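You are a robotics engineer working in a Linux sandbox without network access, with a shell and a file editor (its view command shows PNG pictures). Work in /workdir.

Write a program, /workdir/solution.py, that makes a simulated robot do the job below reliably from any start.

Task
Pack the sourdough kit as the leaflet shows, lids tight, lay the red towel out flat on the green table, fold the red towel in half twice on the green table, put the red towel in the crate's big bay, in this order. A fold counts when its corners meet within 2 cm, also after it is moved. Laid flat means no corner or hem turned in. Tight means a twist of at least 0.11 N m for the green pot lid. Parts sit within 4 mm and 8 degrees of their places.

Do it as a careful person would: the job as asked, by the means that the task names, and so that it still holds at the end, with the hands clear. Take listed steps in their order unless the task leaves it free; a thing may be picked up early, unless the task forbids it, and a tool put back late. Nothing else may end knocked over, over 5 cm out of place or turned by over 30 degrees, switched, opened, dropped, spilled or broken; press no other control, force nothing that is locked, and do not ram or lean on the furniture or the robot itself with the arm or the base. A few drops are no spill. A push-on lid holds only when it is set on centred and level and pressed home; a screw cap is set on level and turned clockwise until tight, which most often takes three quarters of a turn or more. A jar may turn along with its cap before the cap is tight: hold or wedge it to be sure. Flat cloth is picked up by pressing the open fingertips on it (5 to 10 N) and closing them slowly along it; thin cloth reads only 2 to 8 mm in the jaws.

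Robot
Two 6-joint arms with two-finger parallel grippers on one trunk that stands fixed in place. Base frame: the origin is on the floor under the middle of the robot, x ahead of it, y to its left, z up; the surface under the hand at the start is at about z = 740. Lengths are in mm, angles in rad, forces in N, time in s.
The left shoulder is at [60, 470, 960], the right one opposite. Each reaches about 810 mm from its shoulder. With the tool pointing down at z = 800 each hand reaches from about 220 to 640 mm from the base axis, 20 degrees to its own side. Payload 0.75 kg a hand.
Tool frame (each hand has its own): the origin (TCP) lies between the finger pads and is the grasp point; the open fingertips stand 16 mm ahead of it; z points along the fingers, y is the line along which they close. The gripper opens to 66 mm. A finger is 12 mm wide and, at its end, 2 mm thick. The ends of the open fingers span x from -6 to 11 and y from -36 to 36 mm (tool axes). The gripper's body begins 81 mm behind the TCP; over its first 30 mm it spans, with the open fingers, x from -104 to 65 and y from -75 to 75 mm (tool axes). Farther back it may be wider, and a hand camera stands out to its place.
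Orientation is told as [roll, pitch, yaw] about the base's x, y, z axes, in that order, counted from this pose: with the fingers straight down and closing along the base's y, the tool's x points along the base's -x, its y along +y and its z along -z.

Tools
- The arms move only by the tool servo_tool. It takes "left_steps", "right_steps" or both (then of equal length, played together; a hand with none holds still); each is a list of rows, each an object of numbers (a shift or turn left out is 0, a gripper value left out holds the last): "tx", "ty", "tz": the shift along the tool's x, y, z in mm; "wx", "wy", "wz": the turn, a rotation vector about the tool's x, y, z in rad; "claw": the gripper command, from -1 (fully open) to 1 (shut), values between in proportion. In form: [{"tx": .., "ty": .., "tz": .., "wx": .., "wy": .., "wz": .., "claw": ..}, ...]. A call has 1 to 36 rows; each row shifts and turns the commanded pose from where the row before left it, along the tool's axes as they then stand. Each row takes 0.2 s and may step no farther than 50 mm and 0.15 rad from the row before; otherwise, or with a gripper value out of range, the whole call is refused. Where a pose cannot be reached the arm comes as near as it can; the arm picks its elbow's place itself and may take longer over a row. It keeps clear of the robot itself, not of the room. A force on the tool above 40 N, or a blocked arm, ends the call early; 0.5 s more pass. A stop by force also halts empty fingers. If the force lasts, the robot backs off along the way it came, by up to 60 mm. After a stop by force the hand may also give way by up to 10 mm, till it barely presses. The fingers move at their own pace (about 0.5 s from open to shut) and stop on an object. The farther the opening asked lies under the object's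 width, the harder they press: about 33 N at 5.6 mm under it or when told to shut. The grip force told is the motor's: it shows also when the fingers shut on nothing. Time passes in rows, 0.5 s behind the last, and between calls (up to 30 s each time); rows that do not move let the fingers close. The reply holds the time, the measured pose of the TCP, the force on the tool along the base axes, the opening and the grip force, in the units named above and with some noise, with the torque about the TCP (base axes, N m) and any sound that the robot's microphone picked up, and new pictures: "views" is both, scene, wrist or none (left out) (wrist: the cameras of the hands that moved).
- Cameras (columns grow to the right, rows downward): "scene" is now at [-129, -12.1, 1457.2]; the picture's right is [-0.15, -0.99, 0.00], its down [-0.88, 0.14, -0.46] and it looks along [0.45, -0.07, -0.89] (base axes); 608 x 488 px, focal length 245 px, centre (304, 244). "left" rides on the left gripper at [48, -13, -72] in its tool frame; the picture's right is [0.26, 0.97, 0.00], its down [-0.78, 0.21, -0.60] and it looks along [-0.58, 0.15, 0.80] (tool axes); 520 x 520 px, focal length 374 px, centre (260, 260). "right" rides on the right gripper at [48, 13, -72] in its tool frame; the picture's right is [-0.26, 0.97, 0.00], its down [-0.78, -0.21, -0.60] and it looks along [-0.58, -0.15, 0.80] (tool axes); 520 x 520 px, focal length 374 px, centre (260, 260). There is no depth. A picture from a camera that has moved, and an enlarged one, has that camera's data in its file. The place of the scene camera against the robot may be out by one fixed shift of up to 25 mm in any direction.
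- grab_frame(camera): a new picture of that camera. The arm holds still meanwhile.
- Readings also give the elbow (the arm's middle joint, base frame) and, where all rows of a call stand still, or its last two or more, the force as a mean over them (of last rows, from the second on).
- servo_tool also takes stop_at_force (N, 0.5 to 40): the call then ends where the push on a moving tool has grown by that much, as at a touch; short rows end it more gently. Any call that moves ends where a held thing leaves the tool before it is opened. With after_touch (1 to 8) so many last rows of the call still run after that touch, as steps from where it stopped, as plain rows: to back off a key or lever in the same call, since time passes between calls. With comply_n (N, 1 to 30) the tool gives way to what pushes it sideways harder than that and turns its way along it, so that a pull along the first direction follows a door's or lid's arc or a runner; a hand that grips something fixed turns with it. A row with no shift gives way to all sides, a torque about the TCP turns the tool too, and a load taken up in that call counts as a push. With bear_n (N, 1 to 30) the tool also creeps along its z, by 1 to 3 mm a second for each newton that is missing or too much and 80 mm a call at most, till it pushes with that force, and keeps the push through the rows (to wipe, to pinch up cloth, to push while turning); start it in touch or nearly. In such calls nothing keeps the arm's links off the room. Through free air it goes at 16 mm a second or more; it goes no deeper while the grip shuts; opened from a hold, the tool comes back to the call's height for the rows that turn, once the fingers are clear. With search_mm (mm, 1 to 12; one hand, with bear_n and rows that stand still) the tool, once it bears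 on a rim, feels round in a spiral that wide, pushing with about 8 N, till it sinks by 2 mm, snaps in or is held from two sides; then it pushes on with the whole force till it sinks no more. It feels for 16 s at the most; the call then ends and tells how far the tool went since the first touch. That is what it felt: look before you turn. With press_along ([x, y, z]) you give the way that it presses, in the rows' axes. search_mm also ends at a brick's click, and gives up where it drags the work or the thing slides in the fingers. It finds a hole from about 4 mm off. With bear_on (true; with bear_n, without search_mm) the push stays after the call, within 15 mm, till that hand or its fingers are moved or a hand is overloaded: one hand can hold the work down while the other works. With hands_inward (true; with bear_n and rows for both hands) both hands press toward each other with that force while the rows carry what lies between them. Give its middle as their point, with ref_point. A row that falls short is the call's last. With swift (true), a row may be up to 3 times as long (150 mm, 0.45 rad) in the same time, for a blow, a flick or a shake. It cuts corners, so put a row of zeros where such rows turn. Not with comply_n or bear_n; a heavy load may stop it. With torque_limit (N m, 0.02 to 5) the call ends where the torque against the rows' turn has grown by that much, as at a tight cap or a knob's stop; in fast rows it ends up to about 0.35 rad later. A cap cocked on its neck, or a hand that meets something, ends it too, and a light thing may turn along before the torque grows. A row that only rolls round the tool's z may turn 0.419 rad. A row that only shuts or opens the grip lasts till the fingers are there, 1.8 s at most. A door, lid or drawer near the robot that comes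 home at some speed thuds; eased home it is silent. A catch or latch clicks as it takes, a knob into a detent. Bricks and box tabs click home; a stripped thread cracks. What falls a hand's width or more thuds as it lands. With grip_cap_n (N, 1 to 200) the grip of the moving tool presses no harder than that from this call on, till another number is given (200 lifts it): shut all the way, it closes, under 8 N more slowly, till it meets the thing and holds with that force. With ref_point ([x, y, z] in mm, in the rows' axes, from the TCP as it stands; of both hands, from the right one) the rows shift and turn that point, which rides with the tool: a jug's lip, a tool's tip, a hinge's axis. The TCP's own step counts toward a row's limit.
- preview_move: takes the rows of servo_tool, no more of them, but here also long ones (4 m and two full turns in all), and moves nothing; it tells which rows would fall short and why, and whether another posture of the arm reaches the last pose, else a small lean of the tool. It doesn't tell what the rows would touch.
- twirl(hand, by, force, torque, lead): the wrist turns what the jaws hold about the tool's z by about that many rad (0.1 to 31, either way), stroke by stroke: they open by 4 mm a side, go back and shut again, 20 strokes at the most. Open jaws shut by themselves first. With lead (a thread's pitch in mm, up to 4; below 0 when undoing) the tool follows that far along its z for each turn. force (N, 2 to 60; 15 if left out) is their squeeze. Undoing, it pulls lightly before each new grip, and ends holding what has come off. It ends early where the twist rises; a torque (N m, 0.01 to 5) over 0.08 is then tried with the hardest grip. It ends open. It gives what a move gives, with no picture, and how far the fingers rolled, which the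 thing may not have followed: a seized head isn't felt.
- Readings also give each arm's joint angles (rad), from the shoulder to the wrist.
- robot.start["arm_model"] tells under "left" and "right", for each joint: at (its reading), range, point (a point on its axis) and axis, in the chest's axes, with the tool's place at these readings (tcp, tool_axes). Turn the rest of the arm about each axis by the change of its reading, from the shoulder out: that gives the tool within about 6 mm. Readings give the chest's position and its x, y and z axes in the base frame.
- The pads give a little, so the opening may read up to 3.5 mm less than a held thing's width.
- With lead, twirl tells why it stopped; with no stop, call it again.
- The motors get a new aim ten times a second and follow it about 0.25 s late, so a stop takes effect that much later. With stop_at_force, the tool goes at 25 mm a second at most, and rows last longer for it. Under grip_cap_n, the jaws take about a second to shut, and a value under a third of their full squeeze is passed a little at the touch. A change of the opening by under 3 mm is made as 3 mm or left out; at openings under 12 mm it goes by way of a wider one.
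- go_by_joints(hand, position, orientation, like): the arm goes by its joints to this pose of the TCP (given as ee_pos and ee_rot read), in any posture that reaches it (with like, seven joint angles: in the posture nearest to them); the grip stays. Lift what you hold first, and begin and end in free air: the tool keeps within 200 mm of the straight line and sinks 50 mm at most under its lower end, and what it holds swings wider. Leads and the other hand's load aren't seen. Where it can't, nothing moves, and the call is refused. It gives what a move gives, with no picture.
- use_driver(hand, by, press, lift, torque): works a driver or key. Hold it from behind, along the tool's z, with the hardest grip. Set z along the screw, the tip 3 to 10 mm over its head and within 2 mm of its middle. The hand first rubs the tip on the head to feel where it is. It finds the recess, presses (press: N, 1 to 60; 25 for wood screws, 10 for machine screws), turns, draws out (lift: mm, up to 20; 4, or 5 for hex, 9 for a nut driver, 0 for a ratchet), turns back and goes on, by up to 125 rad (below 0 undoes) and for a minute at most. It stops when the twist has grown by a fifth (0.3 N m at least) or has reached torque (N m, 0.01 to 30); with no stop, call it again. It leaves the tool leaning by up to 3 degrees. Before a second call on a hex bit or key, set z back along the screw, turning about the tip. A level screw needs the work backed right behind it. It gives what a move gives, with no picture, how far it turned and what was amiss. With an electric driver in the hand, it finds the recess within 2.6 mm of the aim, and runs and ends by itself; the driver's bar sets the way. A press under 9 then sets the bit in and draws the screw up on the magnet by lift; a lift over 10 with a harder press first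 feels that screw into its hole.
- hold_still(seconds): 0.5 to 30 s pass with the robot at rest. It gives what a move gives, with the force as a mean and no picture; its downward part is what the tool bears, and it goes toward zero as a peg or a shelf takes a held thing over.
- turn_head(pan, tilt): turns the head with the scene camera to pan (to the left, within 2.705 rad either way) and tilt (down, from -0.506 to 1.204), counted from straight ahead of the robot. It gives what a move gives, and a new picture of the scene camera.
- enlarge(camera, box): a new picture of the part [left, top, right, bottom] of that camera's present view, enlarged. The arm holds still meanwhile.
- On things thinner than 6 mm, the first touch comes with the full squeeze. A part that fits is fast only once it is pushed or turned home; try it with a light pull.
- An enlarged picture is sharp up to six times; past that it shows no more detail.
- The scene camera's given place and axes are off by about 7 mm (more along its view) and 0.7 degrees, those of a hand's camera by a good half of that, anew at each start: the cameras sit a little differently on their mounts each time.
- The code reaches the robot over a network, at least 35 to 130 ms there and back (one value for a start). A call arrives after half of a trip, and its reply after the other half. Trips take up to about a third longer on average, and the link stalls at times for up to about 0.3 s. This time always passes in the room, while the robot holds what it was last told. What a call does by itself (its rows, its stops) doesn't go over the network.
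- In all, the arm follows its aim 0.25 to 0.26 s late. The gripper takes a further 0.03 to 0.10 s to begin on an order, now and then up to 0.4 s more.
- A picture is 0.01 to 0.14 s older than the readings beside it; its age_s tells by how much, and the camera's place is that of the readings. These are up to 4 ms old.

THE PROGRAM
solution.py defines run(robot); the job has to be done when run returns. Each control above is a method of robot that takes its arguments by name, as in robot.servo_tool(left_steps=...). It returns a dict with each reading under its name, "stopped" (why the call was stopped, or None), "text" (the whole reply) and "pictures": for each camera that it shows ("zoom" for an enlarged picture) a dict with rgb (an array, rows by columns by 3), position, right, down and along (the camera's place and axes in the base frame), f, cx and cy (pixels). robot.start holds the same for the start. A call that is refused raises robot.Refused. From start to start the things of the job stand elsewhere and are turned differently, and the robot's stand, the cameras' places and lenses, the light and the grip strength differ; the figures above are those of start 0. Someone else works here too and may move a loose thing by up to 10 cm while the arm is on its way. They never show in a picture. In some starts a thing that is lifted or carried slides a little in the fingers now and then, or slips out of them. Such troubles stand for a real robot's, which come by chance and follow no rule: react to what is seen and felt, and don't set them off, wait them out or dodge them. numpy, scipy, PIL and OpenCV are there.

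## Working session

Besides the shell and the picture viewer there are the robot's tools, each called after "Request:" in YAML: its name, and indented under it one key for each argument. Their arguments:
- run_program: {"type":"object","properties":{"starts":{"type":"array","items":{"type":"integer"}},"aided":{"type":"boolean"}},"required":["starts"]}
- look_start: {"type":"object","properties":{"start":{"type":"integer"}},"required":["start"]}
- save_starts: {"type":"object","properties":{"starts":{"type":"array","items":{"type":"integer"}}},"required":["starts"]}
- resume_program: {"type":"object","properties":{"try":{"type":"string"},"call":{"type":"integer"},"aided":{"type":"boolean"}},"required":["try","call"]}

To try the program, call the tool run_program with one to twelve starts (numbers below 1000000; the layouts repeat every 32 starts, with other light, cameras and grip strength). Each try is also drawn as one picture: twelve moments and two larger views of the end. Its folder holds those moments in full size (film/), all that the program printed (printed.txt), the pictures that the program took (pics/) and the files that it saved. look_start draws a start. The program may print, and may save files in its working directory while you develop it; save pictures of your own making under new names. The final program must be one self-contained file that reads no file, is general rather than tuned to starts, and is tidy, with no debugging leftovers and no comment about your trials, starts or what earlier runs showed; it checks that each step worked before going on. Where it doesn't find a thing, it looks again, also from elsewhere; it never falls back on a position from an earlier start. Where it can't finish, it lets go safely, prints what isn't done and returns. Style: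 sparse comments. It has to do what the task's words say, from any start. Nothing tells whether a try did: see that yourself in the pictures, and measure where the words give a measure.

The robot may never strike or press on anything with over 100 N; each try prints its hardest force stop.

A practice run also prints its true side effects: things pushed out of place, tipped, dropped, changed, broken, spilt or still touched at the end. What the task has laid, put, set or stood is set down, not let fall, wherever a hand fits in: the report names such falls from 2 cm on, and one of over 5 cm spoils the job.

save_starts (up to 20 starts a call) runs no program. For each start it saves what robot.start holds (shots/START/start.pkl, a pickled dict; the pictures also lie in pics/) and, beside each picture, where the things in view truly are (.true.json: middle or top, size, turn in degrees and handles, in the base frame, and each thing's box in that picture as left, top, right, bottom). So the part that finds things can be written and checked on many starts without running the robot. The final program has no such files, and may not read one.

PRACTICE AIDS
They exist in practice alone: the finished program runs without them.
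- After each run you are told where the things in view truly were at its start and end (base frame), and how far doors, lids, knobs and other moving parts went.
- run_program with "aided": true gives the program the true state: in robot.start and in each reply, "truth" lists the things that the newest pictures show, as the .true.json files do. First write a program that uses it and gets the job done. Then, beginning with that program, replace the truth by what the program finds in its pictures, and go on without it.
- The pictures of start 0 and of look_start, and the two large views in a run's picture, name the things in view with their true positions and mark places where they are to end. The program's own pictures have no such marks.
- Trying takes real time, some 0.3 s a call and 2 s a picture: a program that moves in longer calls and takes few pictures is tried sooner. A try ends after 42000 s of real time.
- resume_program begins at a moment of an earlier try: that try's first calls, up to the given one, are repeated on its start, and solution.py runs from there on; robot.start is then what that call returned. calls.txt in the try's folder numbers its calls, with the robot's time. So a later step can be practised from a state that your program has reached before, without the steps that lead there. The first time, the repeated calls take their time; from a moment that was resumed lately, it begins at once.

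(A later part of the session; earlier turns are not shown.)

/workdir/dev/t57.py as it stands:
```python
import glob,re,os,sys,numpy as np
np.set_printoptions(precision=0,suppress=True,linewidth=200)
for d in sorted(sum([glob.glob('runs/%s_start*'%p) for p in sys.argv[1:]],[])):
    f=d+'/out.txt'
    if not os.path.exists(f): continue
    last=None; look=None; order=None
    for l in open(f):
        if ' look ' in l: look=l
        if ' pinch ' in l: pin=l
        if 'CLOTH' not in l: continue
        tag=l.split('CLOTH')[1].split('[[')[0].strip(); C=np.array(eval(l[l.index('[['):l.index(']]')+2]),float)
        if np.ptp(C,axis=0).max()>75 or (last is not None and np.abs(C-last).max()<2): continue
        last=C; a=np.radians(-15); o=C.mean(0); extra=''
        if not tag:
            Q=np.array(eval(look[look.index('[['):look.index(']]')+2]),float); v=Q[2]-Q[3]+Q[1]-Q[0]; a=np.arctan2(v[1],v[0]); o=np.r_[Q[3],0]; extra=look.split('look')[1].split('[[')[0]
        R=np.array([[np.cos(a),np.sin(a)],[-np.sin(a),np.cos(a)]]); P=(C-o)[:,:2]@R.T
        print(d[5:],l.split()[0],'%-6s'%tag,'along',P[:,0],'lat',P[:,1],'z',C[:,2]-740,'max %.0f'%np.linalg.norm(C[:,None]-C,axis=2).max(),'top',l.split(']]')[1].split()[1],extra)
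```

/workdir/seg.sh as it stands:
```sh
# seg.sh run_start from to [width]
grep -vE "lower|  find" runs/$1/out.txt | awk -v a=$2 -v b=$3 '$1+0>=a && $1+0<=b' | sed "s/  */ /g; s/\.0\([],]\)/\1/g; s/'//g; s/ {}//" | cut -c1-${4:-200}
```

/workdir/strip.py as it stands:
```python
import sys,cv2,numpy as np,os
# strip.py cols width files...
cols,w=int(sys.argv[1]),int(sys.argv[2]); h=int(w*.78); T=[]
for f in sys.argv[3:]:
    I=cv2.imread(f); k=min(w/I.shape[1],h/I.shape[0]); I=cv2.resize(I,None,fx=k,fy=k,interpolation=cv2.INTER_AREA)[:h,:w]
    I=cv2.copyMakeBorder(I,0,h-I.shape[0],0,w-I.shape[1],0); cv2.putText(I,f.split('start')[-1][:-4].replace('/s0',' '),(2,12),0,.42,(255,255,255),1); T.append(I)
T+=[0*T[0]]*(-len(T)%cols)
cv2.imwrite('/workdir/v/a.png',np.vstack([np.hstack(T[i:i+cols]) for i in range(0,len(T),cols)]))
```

```bash
cd /workdir && ls runs/031_start48 | tr '\n' ' ' | cut -c1-3000; echo; cat runs/031_start48/printed.txt | tail -20 | cut -c1-300; grep -m3 CLOTH runs/031_start48/out.txt | cut -c1-600
```

```text
calls.txt ck_0779_packed.pkl ck_0905_aside.pkl ck_1014_flat.pkl ck_1045_fold1.pkl ck_1094_fold2.pkl ck_1120_fetched.pkl ck_1257_aside.pkl ck_1515_flat.pkl ck_1575_aside.pkl d0010_survey.jpg d0022_left.jpg d0022_right.jpg d0025_right.jpg d0041_survey.jpg d0044_left.jpg d0054_blade.jpg d0063_blade.jpg d0067_right.jpg d0068_blade.jpg d0081_blade.jpg d0084_right.jpg d0085_blade.jpg d0098_blade.jpg d0101_right.jpg d0102_blade.jpg d0114_blade.jpg d0117_right.jpg d0118_blade.jpg d0149_survey.jpg d0152_left.jpg d0161_hold.jpg d0161_left.jpg d0171_right.jpg d0181_hold.jpg d0181_right.jpg d0192_hold.jpg d0192_right.jpg d0219_survey.jpg d0222_left.jpg d0232_hold.jpg d0232_left.jpg d0242_right.jpg d0251_hold.jpg d0251_right.jpg d0277_survey.jpg d0280_left.jpg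 d0289_hold.jpg d0289_left.jpg d0300_right.jpg d0309_hold.jpg d0309_right.jpg d0333_survey.jpg d0336_left.jpg d0345_hold.jpg d0345_left.jpg d0356_right.jpg d0365_hold.jpg d0365_right.jpg d0390_survey.jpg d0393_left.jpg d0403_hold.jpg d0403_left.jpg d0414_right.jpg d0423_hold.jpg d0423_right.jpg d0447_survey.jpg d0450_left.jpg d0459_hold.jpg d0459_left.jpg d0470_right.jpg d0479_hold.jpg d0479_right.jpg d0492_hold.jpg d0492_right.jpg d0582_survey.jpg d0585_left.jpg d0594_hold.jpg d0594_left.jpg d0605_right.jpg d0614_hold.jpg d0614_right.jpg d0626_hold.jpg d0626_right.jpg d0654_survey.jpg d0657_left.jpg d0666_hold.jpg d0666_left.jpg d0677_right.jpg d0686_hold.jpg d0686_right.jpg d0708_survey.jpg d0711_left.jpg d0720_hold.jpg d0720_left.jpg d0731_right.jpg d0740_hold.jpg d0740_right.jpg d0779_survey.jpg d0788_right.jpg d0805_survey.jpg d0808_right.jpg d0825_survey.jpg d0828_right.jpg d0845_survey.jpg d0848_right.jpg d0865_survey.jpg d0868_right.jpg d0885_survey.jpg d0888_right.jpg d0905_survey.jpg d1100_survey.jpg d1103_right.jpg d1120_survey.jpg d1145_survey.jpg d1172_survey.jpg d1181_right.jpg d1198_survey.jpg d1201_right.jpg d1217_survey.jpg d1220_right.jpg d1237_survey.jpg d1240_right.jpg d1257_survey.jpg d1555_survey.jpg d1558_right.jpg d1575_survey.jpg film film.png log.pkl out.txt pics printed.txt s0907_look.jpg s0909_look.jpg s0918_look.jpg s0922_look.jpg s0924_look.jpg s0943_look.jpg s0947_look.jpg s0952_look.jpg s0964_look.jpg s0968_look.jpg s0974_look.jpg s0976_look.jpg s0986_lifted.jpg s0990_hung.jpg s0992_laid.jpg s0998_look.jpg s1006_look.jpg s1014_look.jpg s1016_look.jpg s1026_lifted.jpg s1030_hung.jpg s1032_laid.jpg s1037_look.jpg s1045_look.jpg s1047_look.jpg s1057_lifted.jpg s1062_hung.jpg s1064_laid.jpg s1069_look.jpg s1077_look.jpg s1083_ploughed.jpg s1083_ploughed_left.jpg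 s1089_ploughed.jpg s1089_ploughed_left.jpg s1094_look.jpg s1122_look.jpg s1134_hung.jpg s1136_laid.jpg s1147_look.jpg s1149_look.jpg s1155_ploughed.jpg s1155_ploughed_right.jpg s1161_ploughed.jpg s1161_ploughed_right.jpg s1166_look.jpg s1259_look.jpg s1261_look.jpg s1270_look.jpg s1274_look.jpg s1276_look.jpg s1286_look.jpg s1296_look.jpg s1307_look.jpg s1311_look.jpg s1318_look.jpg s1322_look.jpg s1324_look.jpg s1337_

907 1209s   CLOTH  [[533, 85, 741], [613, 2, 741], [438, -3, 741], [377, 144, 749]] 0.27 800.0 {}
909 1209s   CLOTH  [[533, 85, 741], [613, 2, 741], [438, -3, 741], [377, 144, 749]] 0.27 800.0 {}
918 1229s   CLOTH  [[388, 72, 959], [369, -24, 830], [429, 75, 988], [394, 56, 1265]] 0.12 1299.0 {}
```

```bash
cd /workdir && d=runs/031_start48; python3 strip.py 4 480 $d/s1014_look.jpg $d/s1026_lifted.jpg $d/s1030_hung.jpg $d/s1032_laid.jpg $d/s1045_look.jpg $d/s1057_lifted.jpg $d/s1062_hung.jpg $d/s1064_laid.jpg $d/s1069_look.jpg $d/s1134_hung.jpg $d/s1136_laid.jpg $d/s1166_look.jpg; bash seg.sh 031_start48 1014 1070 230 | grep -v moved
```

```text
1014 1397s look area 0.995 flaw 9.3 [393.8 348.4 391. 359.9] [[321, -149], [670, -136], [669, 254], [309, 244]] [([666, 252], 91), ([315, 241], 86), ([323, -147], 88), ([671, -132], 94)]
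1014 1397s CLOTH [[320, -163, 741], [668, -148, 741], [659, 236, 745], [311, 225, 742]] 0.97 751.0
1014 1397s NEATEN -1 True True True
1014 1397s CHECKPOINT flat
1016 1397s look area 0.992 flaw 9.4 [393.2 348. 390.6 359.4] [[321, -149], [669, -136], [668, 254], [308, 243]] [([664, 252], 89), ([314, 240], 86), ([323, -147], 88), ([671, -131], 95)]
1016 1397s CLOTH [[320, -163, 741], [668, -148, 741], [659, 236, 745], [311, 225, 742]] 0.97 751.0
1023 1415s pinch left [493. 230.6 742. ] lean 0 [ 0.7 0.3 -1. ] 7.3 50.0 9
1023 1415s pinch right [ 499. -124. 742.] lean 0 [ 2.5 0.7 -0.9] 2.4 50.0 9
1026 1418s CLOTH lifted [[496, -161, 799], [503, -157, 797], [495, 233, 796], [479, 229, 796]] 0.08 972.0
1030 1434s CLOTH hung [[652, 12, 757], [670, 20, 767], [497, 371, 748], [488, 366, 747]] 0.11 924.0
1032 1440s CLOTH laid [[619, -3, 741], [620, -4, 742], [466, 359, 746], [459, 356, 741]] 0.49 766.0
1037 1450s look area 0.488 flaw 6.8 [395.3 165.6 394.5 176.5] [[475, -52], [627, 13], [475, 377], [313, 307]] [([472, 375], 93), ([314, 307], 87), ([475, -55], 89), ([623, 11], 89)]
1037 1450s CLOTH [[620, -3, 741], [621, -3, 742], [466, 359, 746], [460, 356, 741]] 0.51 754.0
1041 1458s smoothed [(left, array([-0.6, 32.1, -0.2]), 62.3)]
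1045 1464s look area 0.489 flaw 7.1 [394.3 168.3 393.9 175.7] [[473, -53], [627, 13], [475, 376], [314, 306]] [([472, 375], 92), ([314, 306], 86), ([475, -55], 91), ([624, 11], 89)]
1045 1464s CLOTH [[620, -3, 741], [621, -3, 742], [466, 358, 747], [460, 356, 741]] 0.51 753.0
1045 1464s fold1 [34 38 34 33 33 34 34 34 35 34 35 36 34 34]
1045 1464s CHECKPOINT fold1
1047 1464s look area 0.491 flaw 6.9 [394.9 169. 394.2 175.6] [[474, -54], [629, 13], [476, 376], [315, 307]] [([473, 375], 92), ([314, 305], 86), ([475, -55], 91), ([625, 12], 90)]
1047 1464s CLOTH [[620, -3, 741], [621, -3, 742], [466, 358, 747], [460, 356, 741]] 0.51 753.0
1054 1484s pinch left [531.8 183.8 742. ] lean 16 [-0.1 -1.7 1.4] 8.4 50.0 18
1054 1484s pinch right [407.8 128.7 742. ] lean 38 [3.8 2.3 2.9] 7.3 50.0 18
1057 1488s CLOTH lifted [[548, 167, 796], [557, 152, 804], [537, 201, 802], [539, 190, 803]] 0.05 996.0
1062 1502s CLOTH hung [[605, 140, 755], [609, 147, 763], [567, 160, 758], [582, 156, 763]] 0.06 952.0
1064 1506s CLOTH laid [[539, 159, 742], [545, 159, 742], [512, 175, 741], [522, 166, 743]] 0.25 770.0
1069 1516s look area 0.252 flaw 12.2 [174.1 192.9 188.6 193.5] [[306, 64], [487, -1], [546, 178], [359, 230]] [([541, 167], 104), ([383, 240], 103), ([311, 63], 99), ([490, 1], 88)]
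1069 1516s CLOTH [[535, 151, 743], [536, 152, 745], [510, 172, 741], [520, 162, 743]] 0.26 772.0
```

View /workdir/v/a.png

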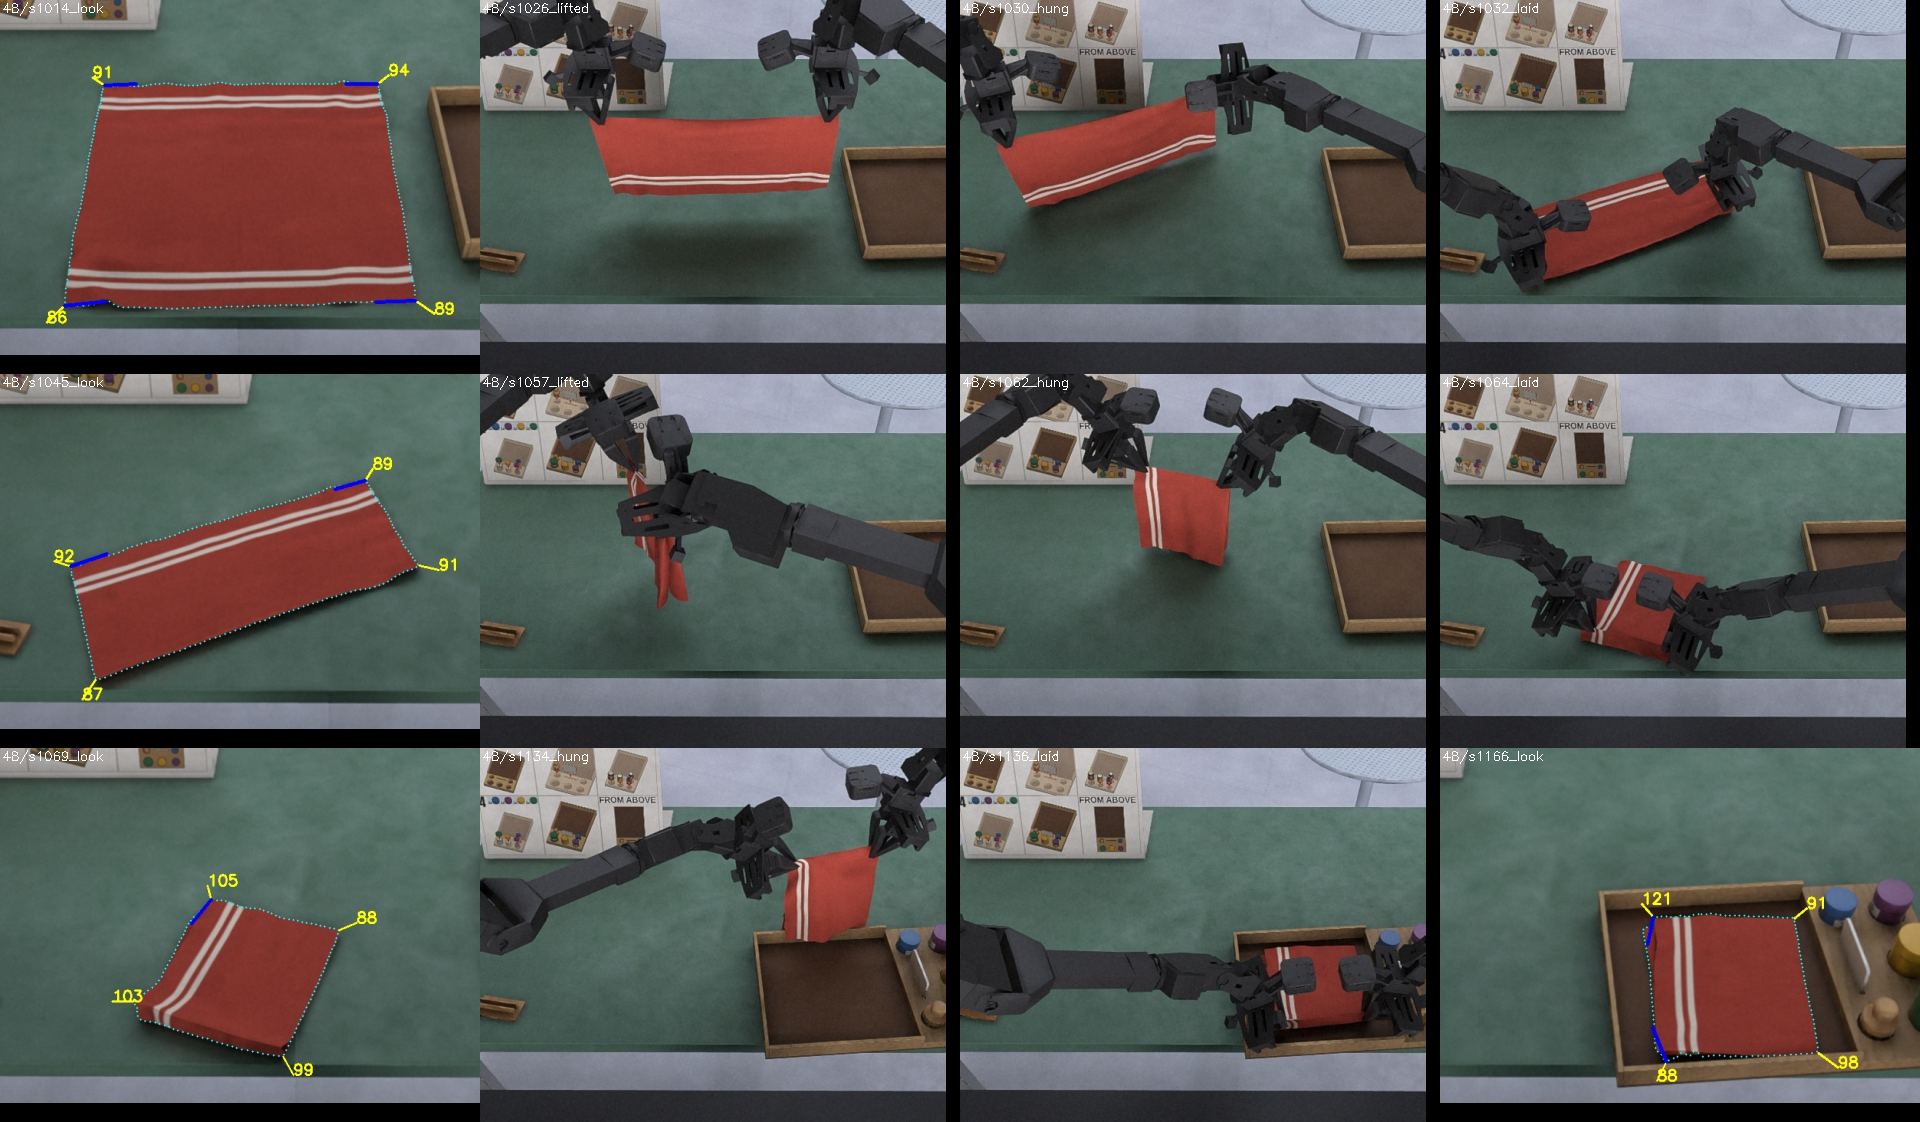

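```bash
cd /workdir && ls runs | grep -v '\.py' | tr '\n' ' '; echo; for r in 021 022 023 024 025 026 027; do echo "== $r"; grep -nE "def (fold|halve|over|flip|stow|turn)[a-z_]*" runs/$r.py | cut -c1-140; done
```

```text
003_start15 004_start0 005_start0 005_start14 005_start5 006_start1 006_start11 006_start15 006_start23 006_start24 006_start3 006_start5 006_start8 007_start14 007_start17 008_start12 008_start2 008_start3 008_start6 009_start2 010_start12 010_start2 010_start6 011_start2 011_start6 012_start2 012_start6 013_start0 013_start12 013_start2 013_start6 014_start0 014_start10 014_start11 014_start15 014_start22 014_start25 014_start3 014_start8 015_start0 015_start10 015_start11 015_start15 015_start22 015_start25 015_start8 016_start22 017_start22 018_start22 019_start0 019_start1 019_start10 019_start2 019_start22 019_start4 019_start5 019_start8 020_start4 021_start0 021_start1 021_start10 021_start11 021_start15 021_start2 021_start22 021_start25 021_start3 021_start4 021_start5 021_start8 022_start1 023_start1 024_start10 025_start10 026_start10 027_start10 028_start0 028_start1 028_start10 028_start11 028_start13 028_start14 028_start19 028_start20 028_start24 028_start25 028_start31 028_start5 029_start10 030_start10 031_start34 031_start35 031_start38 031_start39 031_start41 031_start44 031_start48 031_start49 031_start50 031_start53 031_start55 031_start61 
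== 021
755:    def overview(self, points, f):
825:    def overview(self):
1246:    def over_seat(self, arm, height):
1844:    def fold_lengthwise(self):
1860:    def fold_across(self):
1876:    def stow(self):
== 022
== 023
== 024
== 025
== 026
== 027grep: runs/022.py: No such file or directory
grep: runs/023.py: No such file or directory
grep: runs/024.py: No such file or directory
grep: runs/025.py: No such file or directory
grep: runs/026.py: No such file or directory
grep: runs/027.py: No such file or directory
```

```bash
cd /workdir && python3 dev/t57.py '02[1-9]' 030 | grep -v ploughed | cut -c1-130 | tail -70
```

```text
021_start1 194 laidA  along [ 36.  -8. -14. -14.] lat [-13.   1.  13.  -1.] z [ 1.  1.  1. 16.] max 56 top 781.0 
021_start1 196 hung   along [ 37. -13.  -4. -19.] lat [ -4. -30.   9.  25.] z [17.  1.  1. 17.] max 63 top 959.0 
021_start10 201 laidA  along [ -5.  -2.  21. -14.] lat [  4. -26.   4.  18.] z [1. 5. 1. 1.] max 45 top 795.0 
021_start10 203 hung   along [  8.   8. -10.  -6.] lat [-10. -19.  31.  -1.] z [24. 33. 35. 20.] max 53 top 967.0 
021_start10 205 laidB  along [ -4.  -3.  23. -16.] lat [ 4. -6. -4.  7.] z [ 3.  1. 17.  2.] max 42 top 796.0 
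021_start10 210        along [167. 165. 192. 157.] lat [ -1. -11. -16.   6.] z [ 3.  1. 11.  2.] max 42 top 775.0  area 0.269 flaw
021_start10 217 carry  along [ -5. -16.  26.  -5.] lat [-13.   0.  11.   2.] z [ 88.  70. 115.  92.] max 63 top 1029.0 
021_start10 220 bay    along [  6.   6.  -1. -11.] lat [ -3. -28.  37.  -6.] z [6. 6. 6. 6.] max 65 top 798.0 
021_start10 225        along [14. 19. -4. -3.] lat [-60. -84. -22. -67.] z [6. 6. 6. 6.] max 67 top 795.0  area 0.255 flaw 22.2 [2
021_start3 204 laidA  along [ -2. -18.  22.  -2.] lat [ 14. -11.  -8.   5.] z [ 1. 16.  1.  1.] max 42 top 774.0 
021_start3 206 hung   along [ -2. -29.  25.   7.] lat [ 14.  15. -16. -14.] z [21. 41. 30. 20.] max 63 top 965.0 
021_start3 208 laidB  along [  0. -25.  26.  -2.] lat [13. -9. -9.  6.] z [ 1. 15.  1.  1.] max 53 top 773.0 
021_start3 223 bay    along [ 18. -21. -15.  18.] lat [ 29.  24. -50.  -4.] z [ 6. 30.  7.  6.] max 85 top 796.0 
021_start3 228        along [170. 132. 139. 170.] lat [ 31.  20. -52.  -4.] z [ 6. 30.  7.  6.] max 88 top 802.0  area 0.242 flaw 
021_start5 322 hung   along [ 18. -15.  -1.  -3.] lat [-28.  -8.   4.  31.] z [30. 25. 22. 26.] max 62 top 966.0 
021_start5 337 carry  along [ 23. -14.   4. -13.] lat [-28. -11.  11.  28.] z [ 70. 126. 129. 133.] max 91 top 1020.0 
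021_start5 340 bay    along [ 21. -25.   4.   0.] lat [ -7. -29.  16.  20.] z [11. 32. 17. 41.] max 55 top 781.0 
021_start5 345        along [195. 145. 183. 180.] lat [-13. -32.  10.  11.] z [ 8. 32. 19. 45.] max 58 top 785.0  area 0.227 flaw 
027_start10 46 hung   along [ 10.  23. -27.  -6.] lat [-0. -2.  0.  2.] z [11. 19. 20. 13.] max 50 top 952.0 
027_start10 48 laid   along [ 11.   7. -24.   6.] lat [-2.  0.  3. -2.] z [3. 6. 1. 1.] max 35 top 771.0 
027_start10 113 hung   along [  8.  23. -35.   4.] lat [ -5.  16.   4. -15.] z [35. 39.  6.  7.] max 68 top 930.0 
027_start10 115 laid   along [ 22.  12. -36.   3.] lat [-0.  6.  4. -9.] z [15.  9.  6.  6.] max 59 top 785.0 
027_start10 121        along [171. 160. 119. 142.] lat [-32. -17.  14. -22.] z [7. 6. 6. 6.] max 69 top 781.0  area 0.233 flaw 28.
028_start10 548 hung   along [ 13.  39. -28. -24.] lat [ 11.   1. -20.   9.] z [16. 53.  2. 17.] max 87 top 955.0 
028_start10 550 laid   along [ 12. -13.  -6.   7.] lat [  9.  12. -16.  -5.] z [ 3. 24.  1.  5.] max 36 top 774.0 
028_start10 555        along [200. 175. 182. 194.] lat [  2.   5. -24. -12.] z [ 3. 23.  1.  5.] max 37 top 768.0  area 0.248 flaw
028_start10 596 hung   along [ 10.  35. -23. -22.] lat [  6.  14. -13.  -7.] z [12. 61.  6. 14.] max 84 top 954.0 
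028_start10 598 laid   along [  5. -32.  13.  14.] lat [ 6.  5. -4. -7.] z [ 8. 29.  6. 12.] max 51 top 790.0 
028_start19 357 hung   along [ 34.  -7. -28.   1.] lat [ 37. -46. -24.  33.] z [20.  1.  1. 16.] max 95 top 953.0 
028_start19 537 hung   along [ 31.   2.  -6. -27.] lat [ -3. -18.  13.   8.] z [21. 19. 10. 21.] max 59 top 949.0 
028_start19 539 laid   along [ 5. -1.  4. -8.] lat [ -4. -23.  11.  16.] z [21.  3.  2.  1.] max 40 top 772.0 
028_start19 584 hung   along [ 32.   4.  -4. -32.] lat [  5. -24.  15.   5.] z [37. 23. 10. 29.] max 64 top 938.0 
028_start19 586 laid   along [-9. 13.  4. -9.] lat [ -0. -31.  15.  16.] z [16.  9. 10.  6.] max 52 top 791.0 
030_start10 113 lifted along [ 12.   7. -20.   0.] lat [  2. -21.  17.   2.] z [55. 96. 59. 52.] max 60 top 994.0 
030_start10 117 hung   along [ 10.  18. -30.   2.] lat [ 11. -16.   0.   5.] z [13. 53. 16. 12.] max 63 top 950.0 
030_start10 119 laid   along [ 18. -23.  -5.  10.] lat [ 7. -6. -0. -1.] z [ 2. 11.  1.  2.] max 44 top 769.0 
030_start10 133        along [197. 157. 174. 188.] lat [12.  1.  6.  4.] z [1. 6. 1. 1.] max 41 top 770.0  area 0.254 flaw 24.4 [1
030_start10 215 hung   along [-4. 16. -7. -4.] lat [ 7. -8.  1.  1.] z [35. 69. 37. 36.] max 42 top 962.0 
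030_start10 217 laid   along [ 21. -17. -14.  10.] lat [ 21. -14.  -1.  -5.] z [ 6. 10.  6.  6.] max 51 top 792.0 
030_start10 237        along [195. 150. 162. 177.] lat [ 9.  4. 10. -7.] z [ 6. 10.  6.  6.] max 46 top 787.0  area 0.252 flaw 9.3
```

```bash
cd /workdir && for r in 016_start22 017_start22 018_start22 019_start10 020_start4 022_start1 023_start1 024_start10 025_start10 026_start10 029_start10; do echo "== $r: $(ls runs/$r | grep -E '^s[0-9]' | sed 's/^s[0-9]*_//; s/.jpg//' | uniq | tr '\n' ' ' | cut -c1-400)"; done; sed -n 1844,1876p runs/021.py
```

```text
== 016_start22: diag look stretch look end 
== 017_start22: dragged up a b c 
== 018_start22: unpinched unpinched_left unpinched_right look flat mid mid_left hang1 hang1_left laid1 laid1_left look fold1 half half_left hang2 hang2_left laid2 laid2_left look fold2 
== 019_start10: look hang look hang look hang look hang look hang look hang 
== 020_start4: look down w27 w14 w2 up after look up after look up after look up after look up after look down w35 w19 w2 up after look down w26 w15 w2 up after look up after 
== 022_start1: h0 h25 close close_left side 
== 023_start1: look hung laid look bear bear_left bear_right hung laid look bear bear_left bear_right hung laid look 
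== 024_start10: look hung laid look hung laid look hung laid look 
== 025_start10: look hung look laid look hung look laid look 
== 026_start10: look hung look hung look hung look hung look laid look hung look hung look hung look hung look laid look hung look 
== 029_start10: look lifted wait2 wait7 centre bounce shake shake2 wait 
    def fold_lengthwise(self):
        """Lifts the towel by its middle line, so that both halves hang, and lays them down together."""
        def plan(outline):
            c = outline.corners()
            ends, way = (c[2:].mean(0), c[:2].mean(0)), unit(c[1] + c[2] - c[0] - c[3])
            return {arm: Grasp(end + 18 * unit(c.mean(0) - end) + OFFSETS[0] * way, way, 0) for arm, end in zip(self.rig.arms, ends)}

        self.pinch(plan, False)
        self.yaws = {arm: -arm.sign * np.pi / 2 for arm in self.yaws}
        span, length = self.span() + 4, (SHORT - GAPE) / 2
        self.move({arm: self.place(arm) + 100 * Z for arm in self.yaws}, self.abreast(SHORT / 2, span, length + 45), speed=150)
        span = self.stretch(SHORT / 2, length + 45, span + 10)
        self.lay(self.abreast(50, span, 0), -X, length)
        again(self, self.abreast(50, span, 0), -X, length)  #DBG
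        self.slip_off(-X)

    def fold_across(self):
        arm, length = self.rig.left, (LONG - GAPE) / 2

        def plan(outline):
            c = outline.corners()
            way = unit(c[2] + c[3] - c[0] - c[1])
            return {arm: Grasp(c.mean(0) + OFFSETS[1] * way, way, 0)}

        way = -self.pinch(plan, False, 5)[arm]
        spot = self.place(arm) * (1, 1, 0)
        self.move({arm: spot + (length + 60) * Z}, speed=150)
        end = {arm: spot + (spot[1] + self.origin[1] + 10) * way}
        self.lay(end, way, length + 10)
        again(self, end, way, length + 10)  #DBG
        self.slip_off(way)

    def stow(self):
```

```bash
cd /workdir && for s in 34 35 38 39 41 44 48 50 53 55 61; do echo "== $s: $(grep -E 'NEATEN|CHECKPOINT|TROUBLE' runs/031_start$s/out.txt | awk '{t=$2; if($3=="NEATEN") printf "%s:N%s%s%s%s ", $1, $4, substr($5,1,1), substr($6,1,1), substr($7,1,1); else if($3=="CHECKPOINT") printf "[%s %s %s] ", $4, $1, t; else printf "{%s %s %s %s %s %s} ", $1,$4,$5,$6,$7,$8}')"; done
```

```text
== 34: {613 the purple lid does not} {665 the purple lid does not} [packed 793 933s] [aside 928 1097s] 994:N1TFF 1049:N-1TTT [flat 1049 1304s] [fold1 1080 1365s] [fold2 1135 1462s] [fetched 1162 1489s] [aside 1312 1686s] {1325 the towel slipped out of} {1346 the towel is not in} 1436:N1FFF 1460:N-1TFF {1520 the fingers miss the towel} 1540:N1FTF {1600 the fingers miss the towel} 1620:N1FTF 1697:N-1FFF 
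== 35: [packed 684 830s] [aside 736 898s] {910 the towel cannot be reached} 979:N1FFF 1010:N-1FFF 1039:N1FFF 1113:N1FFF 1144:N-1FFF 1173:N1FFF {1235 the towel is not in} {1240 the towel slipped out of} {1275 the towel cannot be reached} {1288 the towel cannot be reached} {1301 the towel cannot be reached} {1314 the towel cannot be reached} {1327 the towel cannot be reached} {1340 the towel cannot be reached} {1353 the towel cannot be reached} 1423:N1FFF 1456:N-1FFF 
== 38: {511 the purple lid is no} {650 the blue lid does not} [packed 708 873s] [aside 800 998s] 917:N1FFF 948:N-1FFF 1019:N1FFF 1050:N-1TFF 1088:N1TFF 1112:N-1TTF 1134:N1TFF {1145 the towel slipped out of} 1285:N1FFF 1316:N-1FFF 1345:N1FFF 1431:N1TFF 1455:N-1TTF 1496:N1TTT [flat 1496 2207s] 
== 39: {343 the seat of the blue} [packed 647 772s] [aside 724 868s] 819:N1FFF 850:N-1FFF 936:N1TFF 960:N-1TFF 982:N1TTF 1023:N-1TFF 1062:N1TTF 1103:N-1TTF 1143:N1TTF 1184:N-1TTF 1279:N1FFF 1310:N-1FFF 
== 41: [packed 722 904s] [aside 815 1027s] 941:N1FFF 972:N-1FFF 1001:N1FFF 1074:N1FFF 1097:N-1TFF 1133:N1TFF 1165:N-1FFF 1194:N1FFF 1227:N-1FFF 1306:N1FFF 1339:N-1FFF 1369:N1FFF {1429 the towel slipped out of} 
== 44: [packed 564 673s] [aside 675 821s] 742:N1TFF 782:N-1TTT [flat 782 999s] [fold1 813 1062s] [fold2 861 1148s] [fetched 907 1200s] {959 TROUBLE the towel does not} {1041 the crate is no longer} {1082 the crate is no longer} [aside 1091 1408s] 1193:N1FFF 1224:N-1FFF 1267:N1FFF {1511 the towel cannot be reached} 
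== 48: [packed 779 1037s] [aside 905 1209s] 974:N1TFF 1014:N-1TTT [flat 1014 1397s] [fold1 1045 1464s] [fold2 1094 1555s] [fetched 1120 1582s] [aside 1257 1760s] {1367 the towel cannot be reached} 1437:N1TFF 1477:N-1TTF 1515:N1TTT [flat 1515 2229s] {1546 TROUBLE the first fold is} [aside 1575 2329s] 
== 50: {516 the yellow lid is no} {707 the blue lid does not} [packed 768 956s] [aside 861 1075s] 926:N1TFF 966:N-1TTT [flat 966 1258s] [fold1 997 1320s] [fold2 1050 1412s] [fetched 1097 1465s] [aside 1353 1799s] 1430:N1FFF 1463:N-1FFF 1494:N1FFF 1571:N1FFF 1603:N-1FFF 
== 53: [packed 683 832s] [aside 777 954s] 818:N1TFF 858:N-1TTT [flat 858 1097s] [fold1 889 1164s] {945 TROUBLE the second fold is} [aside 954 1264s] 1083:N1FFF 1116:N-1FFF {1133 the towel cannot be reached} {1146 the towel cannot be reached} {1159 the towel cannot be reached} {1172 the towel cannot be reached} 
== 55: {163 the green pot is no} [packed 685 821s] [aside 757 913s] 839:N1TFF 879:N-1TTT [flat 879 1118s] [fold1 910 1182s] [fold2 959 1271s] [fetched 1005 1321s] {1060 TROUBLE the towel does not} [aside 1153 1499s] 1225:N1FFF {1249 the towel is not in} {1260 the towel is not in} {1271 the towel is not in} {1282 the towel is not in} {1293 the towel is not in} {1304 the towel is not in} {1315 the towel is not in} {1326 the towel is not in} {1337 the towel is not in} {1348 the towel is not in} {1359 the towel is not in} {1370 the towel is not in} {1381 the towel is not in} {1392 the towel is not in} {1403 the towel is not in} {1414 the towel is not in} {1425 the towel is not in} {1436 the towel is not in} {1447 the towel is not in} {1458 the towel is not in} {1469 the towel is not in} {1480 the towel is not in} {1491 the towel is not in} {1502 the towel is not in} {1513 the towel is not in} {1524 the towel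 is not in} {1535 the towel is not in} {1546 the towel is not in} {1557 the towel is not in} {1568 the towel is not in} {1579 the towel is not in} {1590 the towel is not in} {1601 the towel is not in} {1612 the towel is not in} {1623 the towel is not in} {1634 the towel is not in} {1645 the towel is not in} {1656 the towel is not in} {1667 the towel is not in} {1678 the towel is not in} {1689 the towel is not in} {1700 the towel is not in} {1711 the towel is not in} {1722 the towel is not in} {1733 the towel is not in} {1744 the towel is not in} {1755 the towel is not in} {1766 the towel is not in} {1777 the towel is not in} {1788 the towel is not in} {1799 the towel is not in} {1810 the towel is not in} {1821 the towel is not in} {1832 the towel is not in} {1843 the towel is not in} {1854 the towel is not in} {1865 the towel is not in} {1876 the towel is not in} {1887 the towel is not in} {1898 the towel is not in} {1909 the towel is not in} {1920 the towel is not in} {1931 the towel is not in} {1942 the towel is not in} {1953 the towel is not in} {1964 the towel is not in} {1975 the towel is not in} {1986 the towel is not in} {1997 the towel is not in} {2008 the towel is not in} {2019 the towel is not in} {2030 the towel is not in} {2041 the towel is not in} {2052 the towel is not in} {2063 the towel is not in} {2074 the towel is not in} {2085 the towel is not in} {2096 the towel is not in} {2107 the towel is not in} {2118 the towel is not in} {2129 the towel is not in} {2140 the towel is not in} {2151 the towel is not in} {2162 the towel is not in} {2173 the towel is not in} {2184 the towel is not in} {2195 the towel is not in} {2206 the towel is not in} {2217 the towel is not in} {2228 the towel is not in} {2239 the towel is not in} {2250 the towel is not in} {2261 the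 towel is not in} {2272 the towel is not in} {2283 the towel is not in} {2294 the towel is not in} {2305 the towel is not in} {2316 the towel is not in} {2327 the towel is not in} {2338 the towel is not in} {2349 the towel is not in} {2360 the towel is not in} {2371 the towel is not in} {2382 the towel is not in} {2393 the towel is not in} {2404 the towel is not in} {2415 the towel is not in} {2426 the towel is not in} {2437 the towel is not in} {2448 the towel is not in} {2459 the towel is not in} {2470 the towel is not in} {2481 the towel is not in} {2492 the towel is not in} {2503 the towel is not in} {2514 the towel is not in} {2525 the towel is not in} {2536 the towel is not in} {2547 the towel is not in} {2558 the towel is not in} {2569 the towel is not in} {2580 the towel is not in} {2591 the towel is not in} {2602 the towel is not in} {2613 the towel is not in} {2624 the towel is not in} {2635 the towel is not in} {2646 the towel is not in} {2657 the towel is not in} {2668 the towel is not in} {2679 the towel is not in} {2690 the towel is not in} {2701 the towel is not in} {2710 TROUBLE the towel does not} [aside 2719 2378s] {2719 TROUBLE the towel does not} [aside 2728 2383s] {2728 TROUBLE the towel does not} [aside 2737 2389s] {2737 TROUBLE the towel does not} 
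== 61: {217 the crate keeps moving } {416 the seat of the blue} {638 the yellow lid does not} [packed 807 1017s] [aside 933 1192s] 1004:N1FFF 1035:N-1FFF 1064:N1FFF {1116 the towel is not in} 1277:N1FFF 1309:N-1TFF 1349:N1TTF 1391:N-1TTF 1431:N1TFF 1455:N-1TFF 1486:N1TTF 1527:N-1TTT [flat 1527 2244s] {1559 TROUBLE the first fold is} [aside 1588 2336s] 
```

```bash
cd /workdir && cat > pics.sh <<'E'
# pics.sh run_start from to
ls runs/$1/s[0-9]*.jpg | awk -v a=$2 -v b=$3 -F'/s' '{n=$NF+0; if(n>=a && n<=b) print $0}'
E
python3 strip.py 6 320 $(bash pics.sh 031_start35 940 1040 | head -30)
```

```text
(no output)
```

View /workdir/v/a.png

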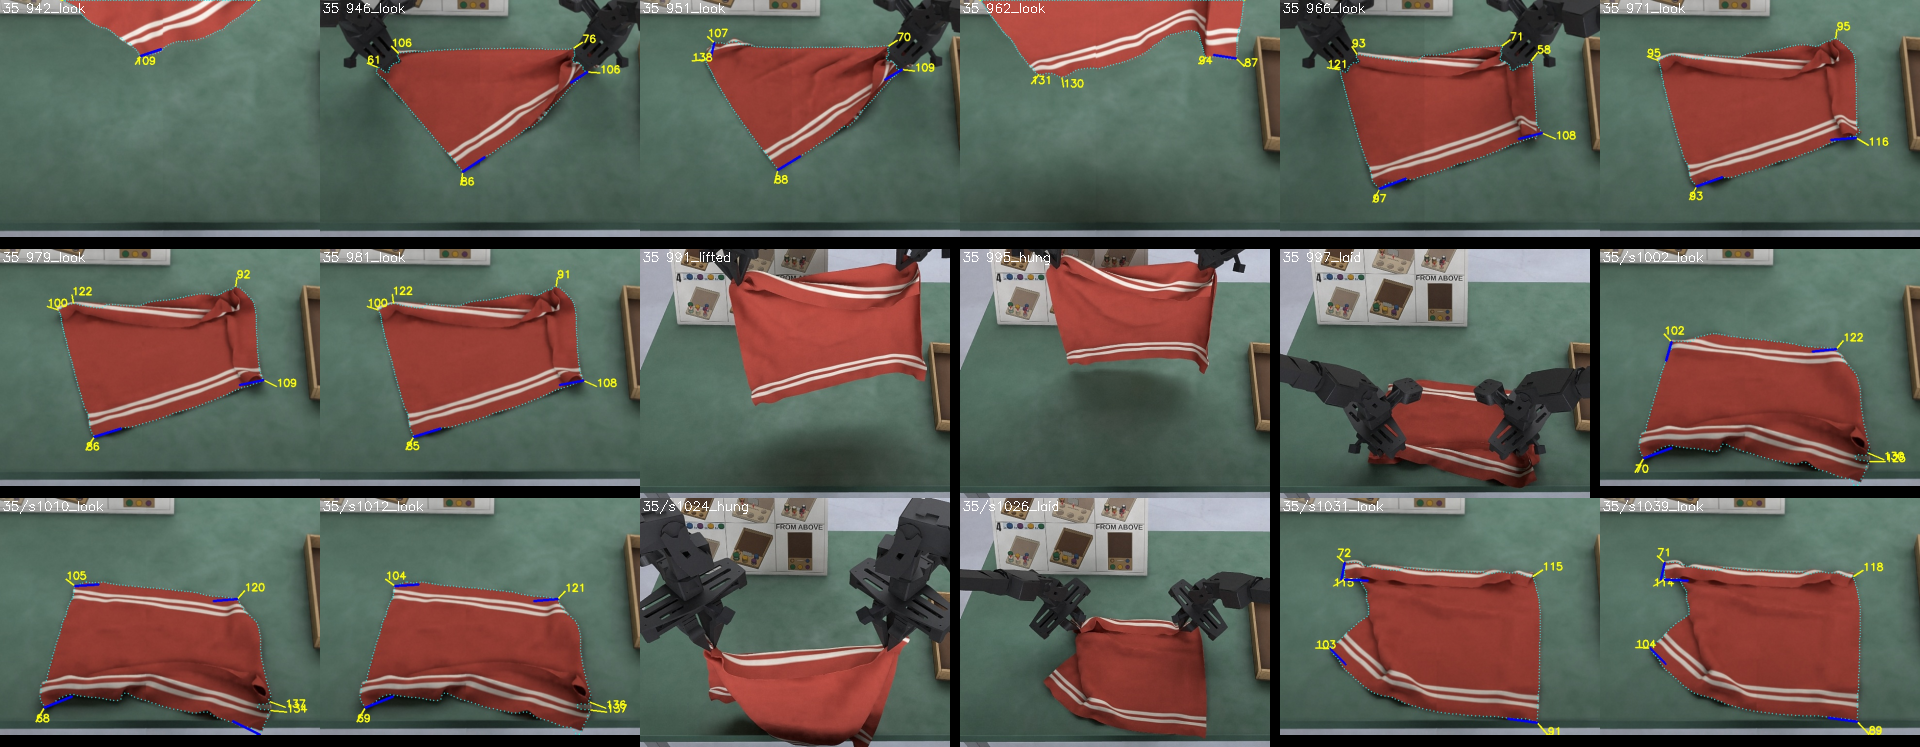

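```bash
cd /workdir && python3 strip.py 6 320 $(bash pics.sh 031_start38 895 950 | tail -12) $(bash pics.sh 031_start39 795 852 | tail -12)  $(bash pics.sh 031_start41 915 974 | tail -12) $(bash pics.sh 031_start61 980 1036 | tail -12)
```

```text
(no output)
```

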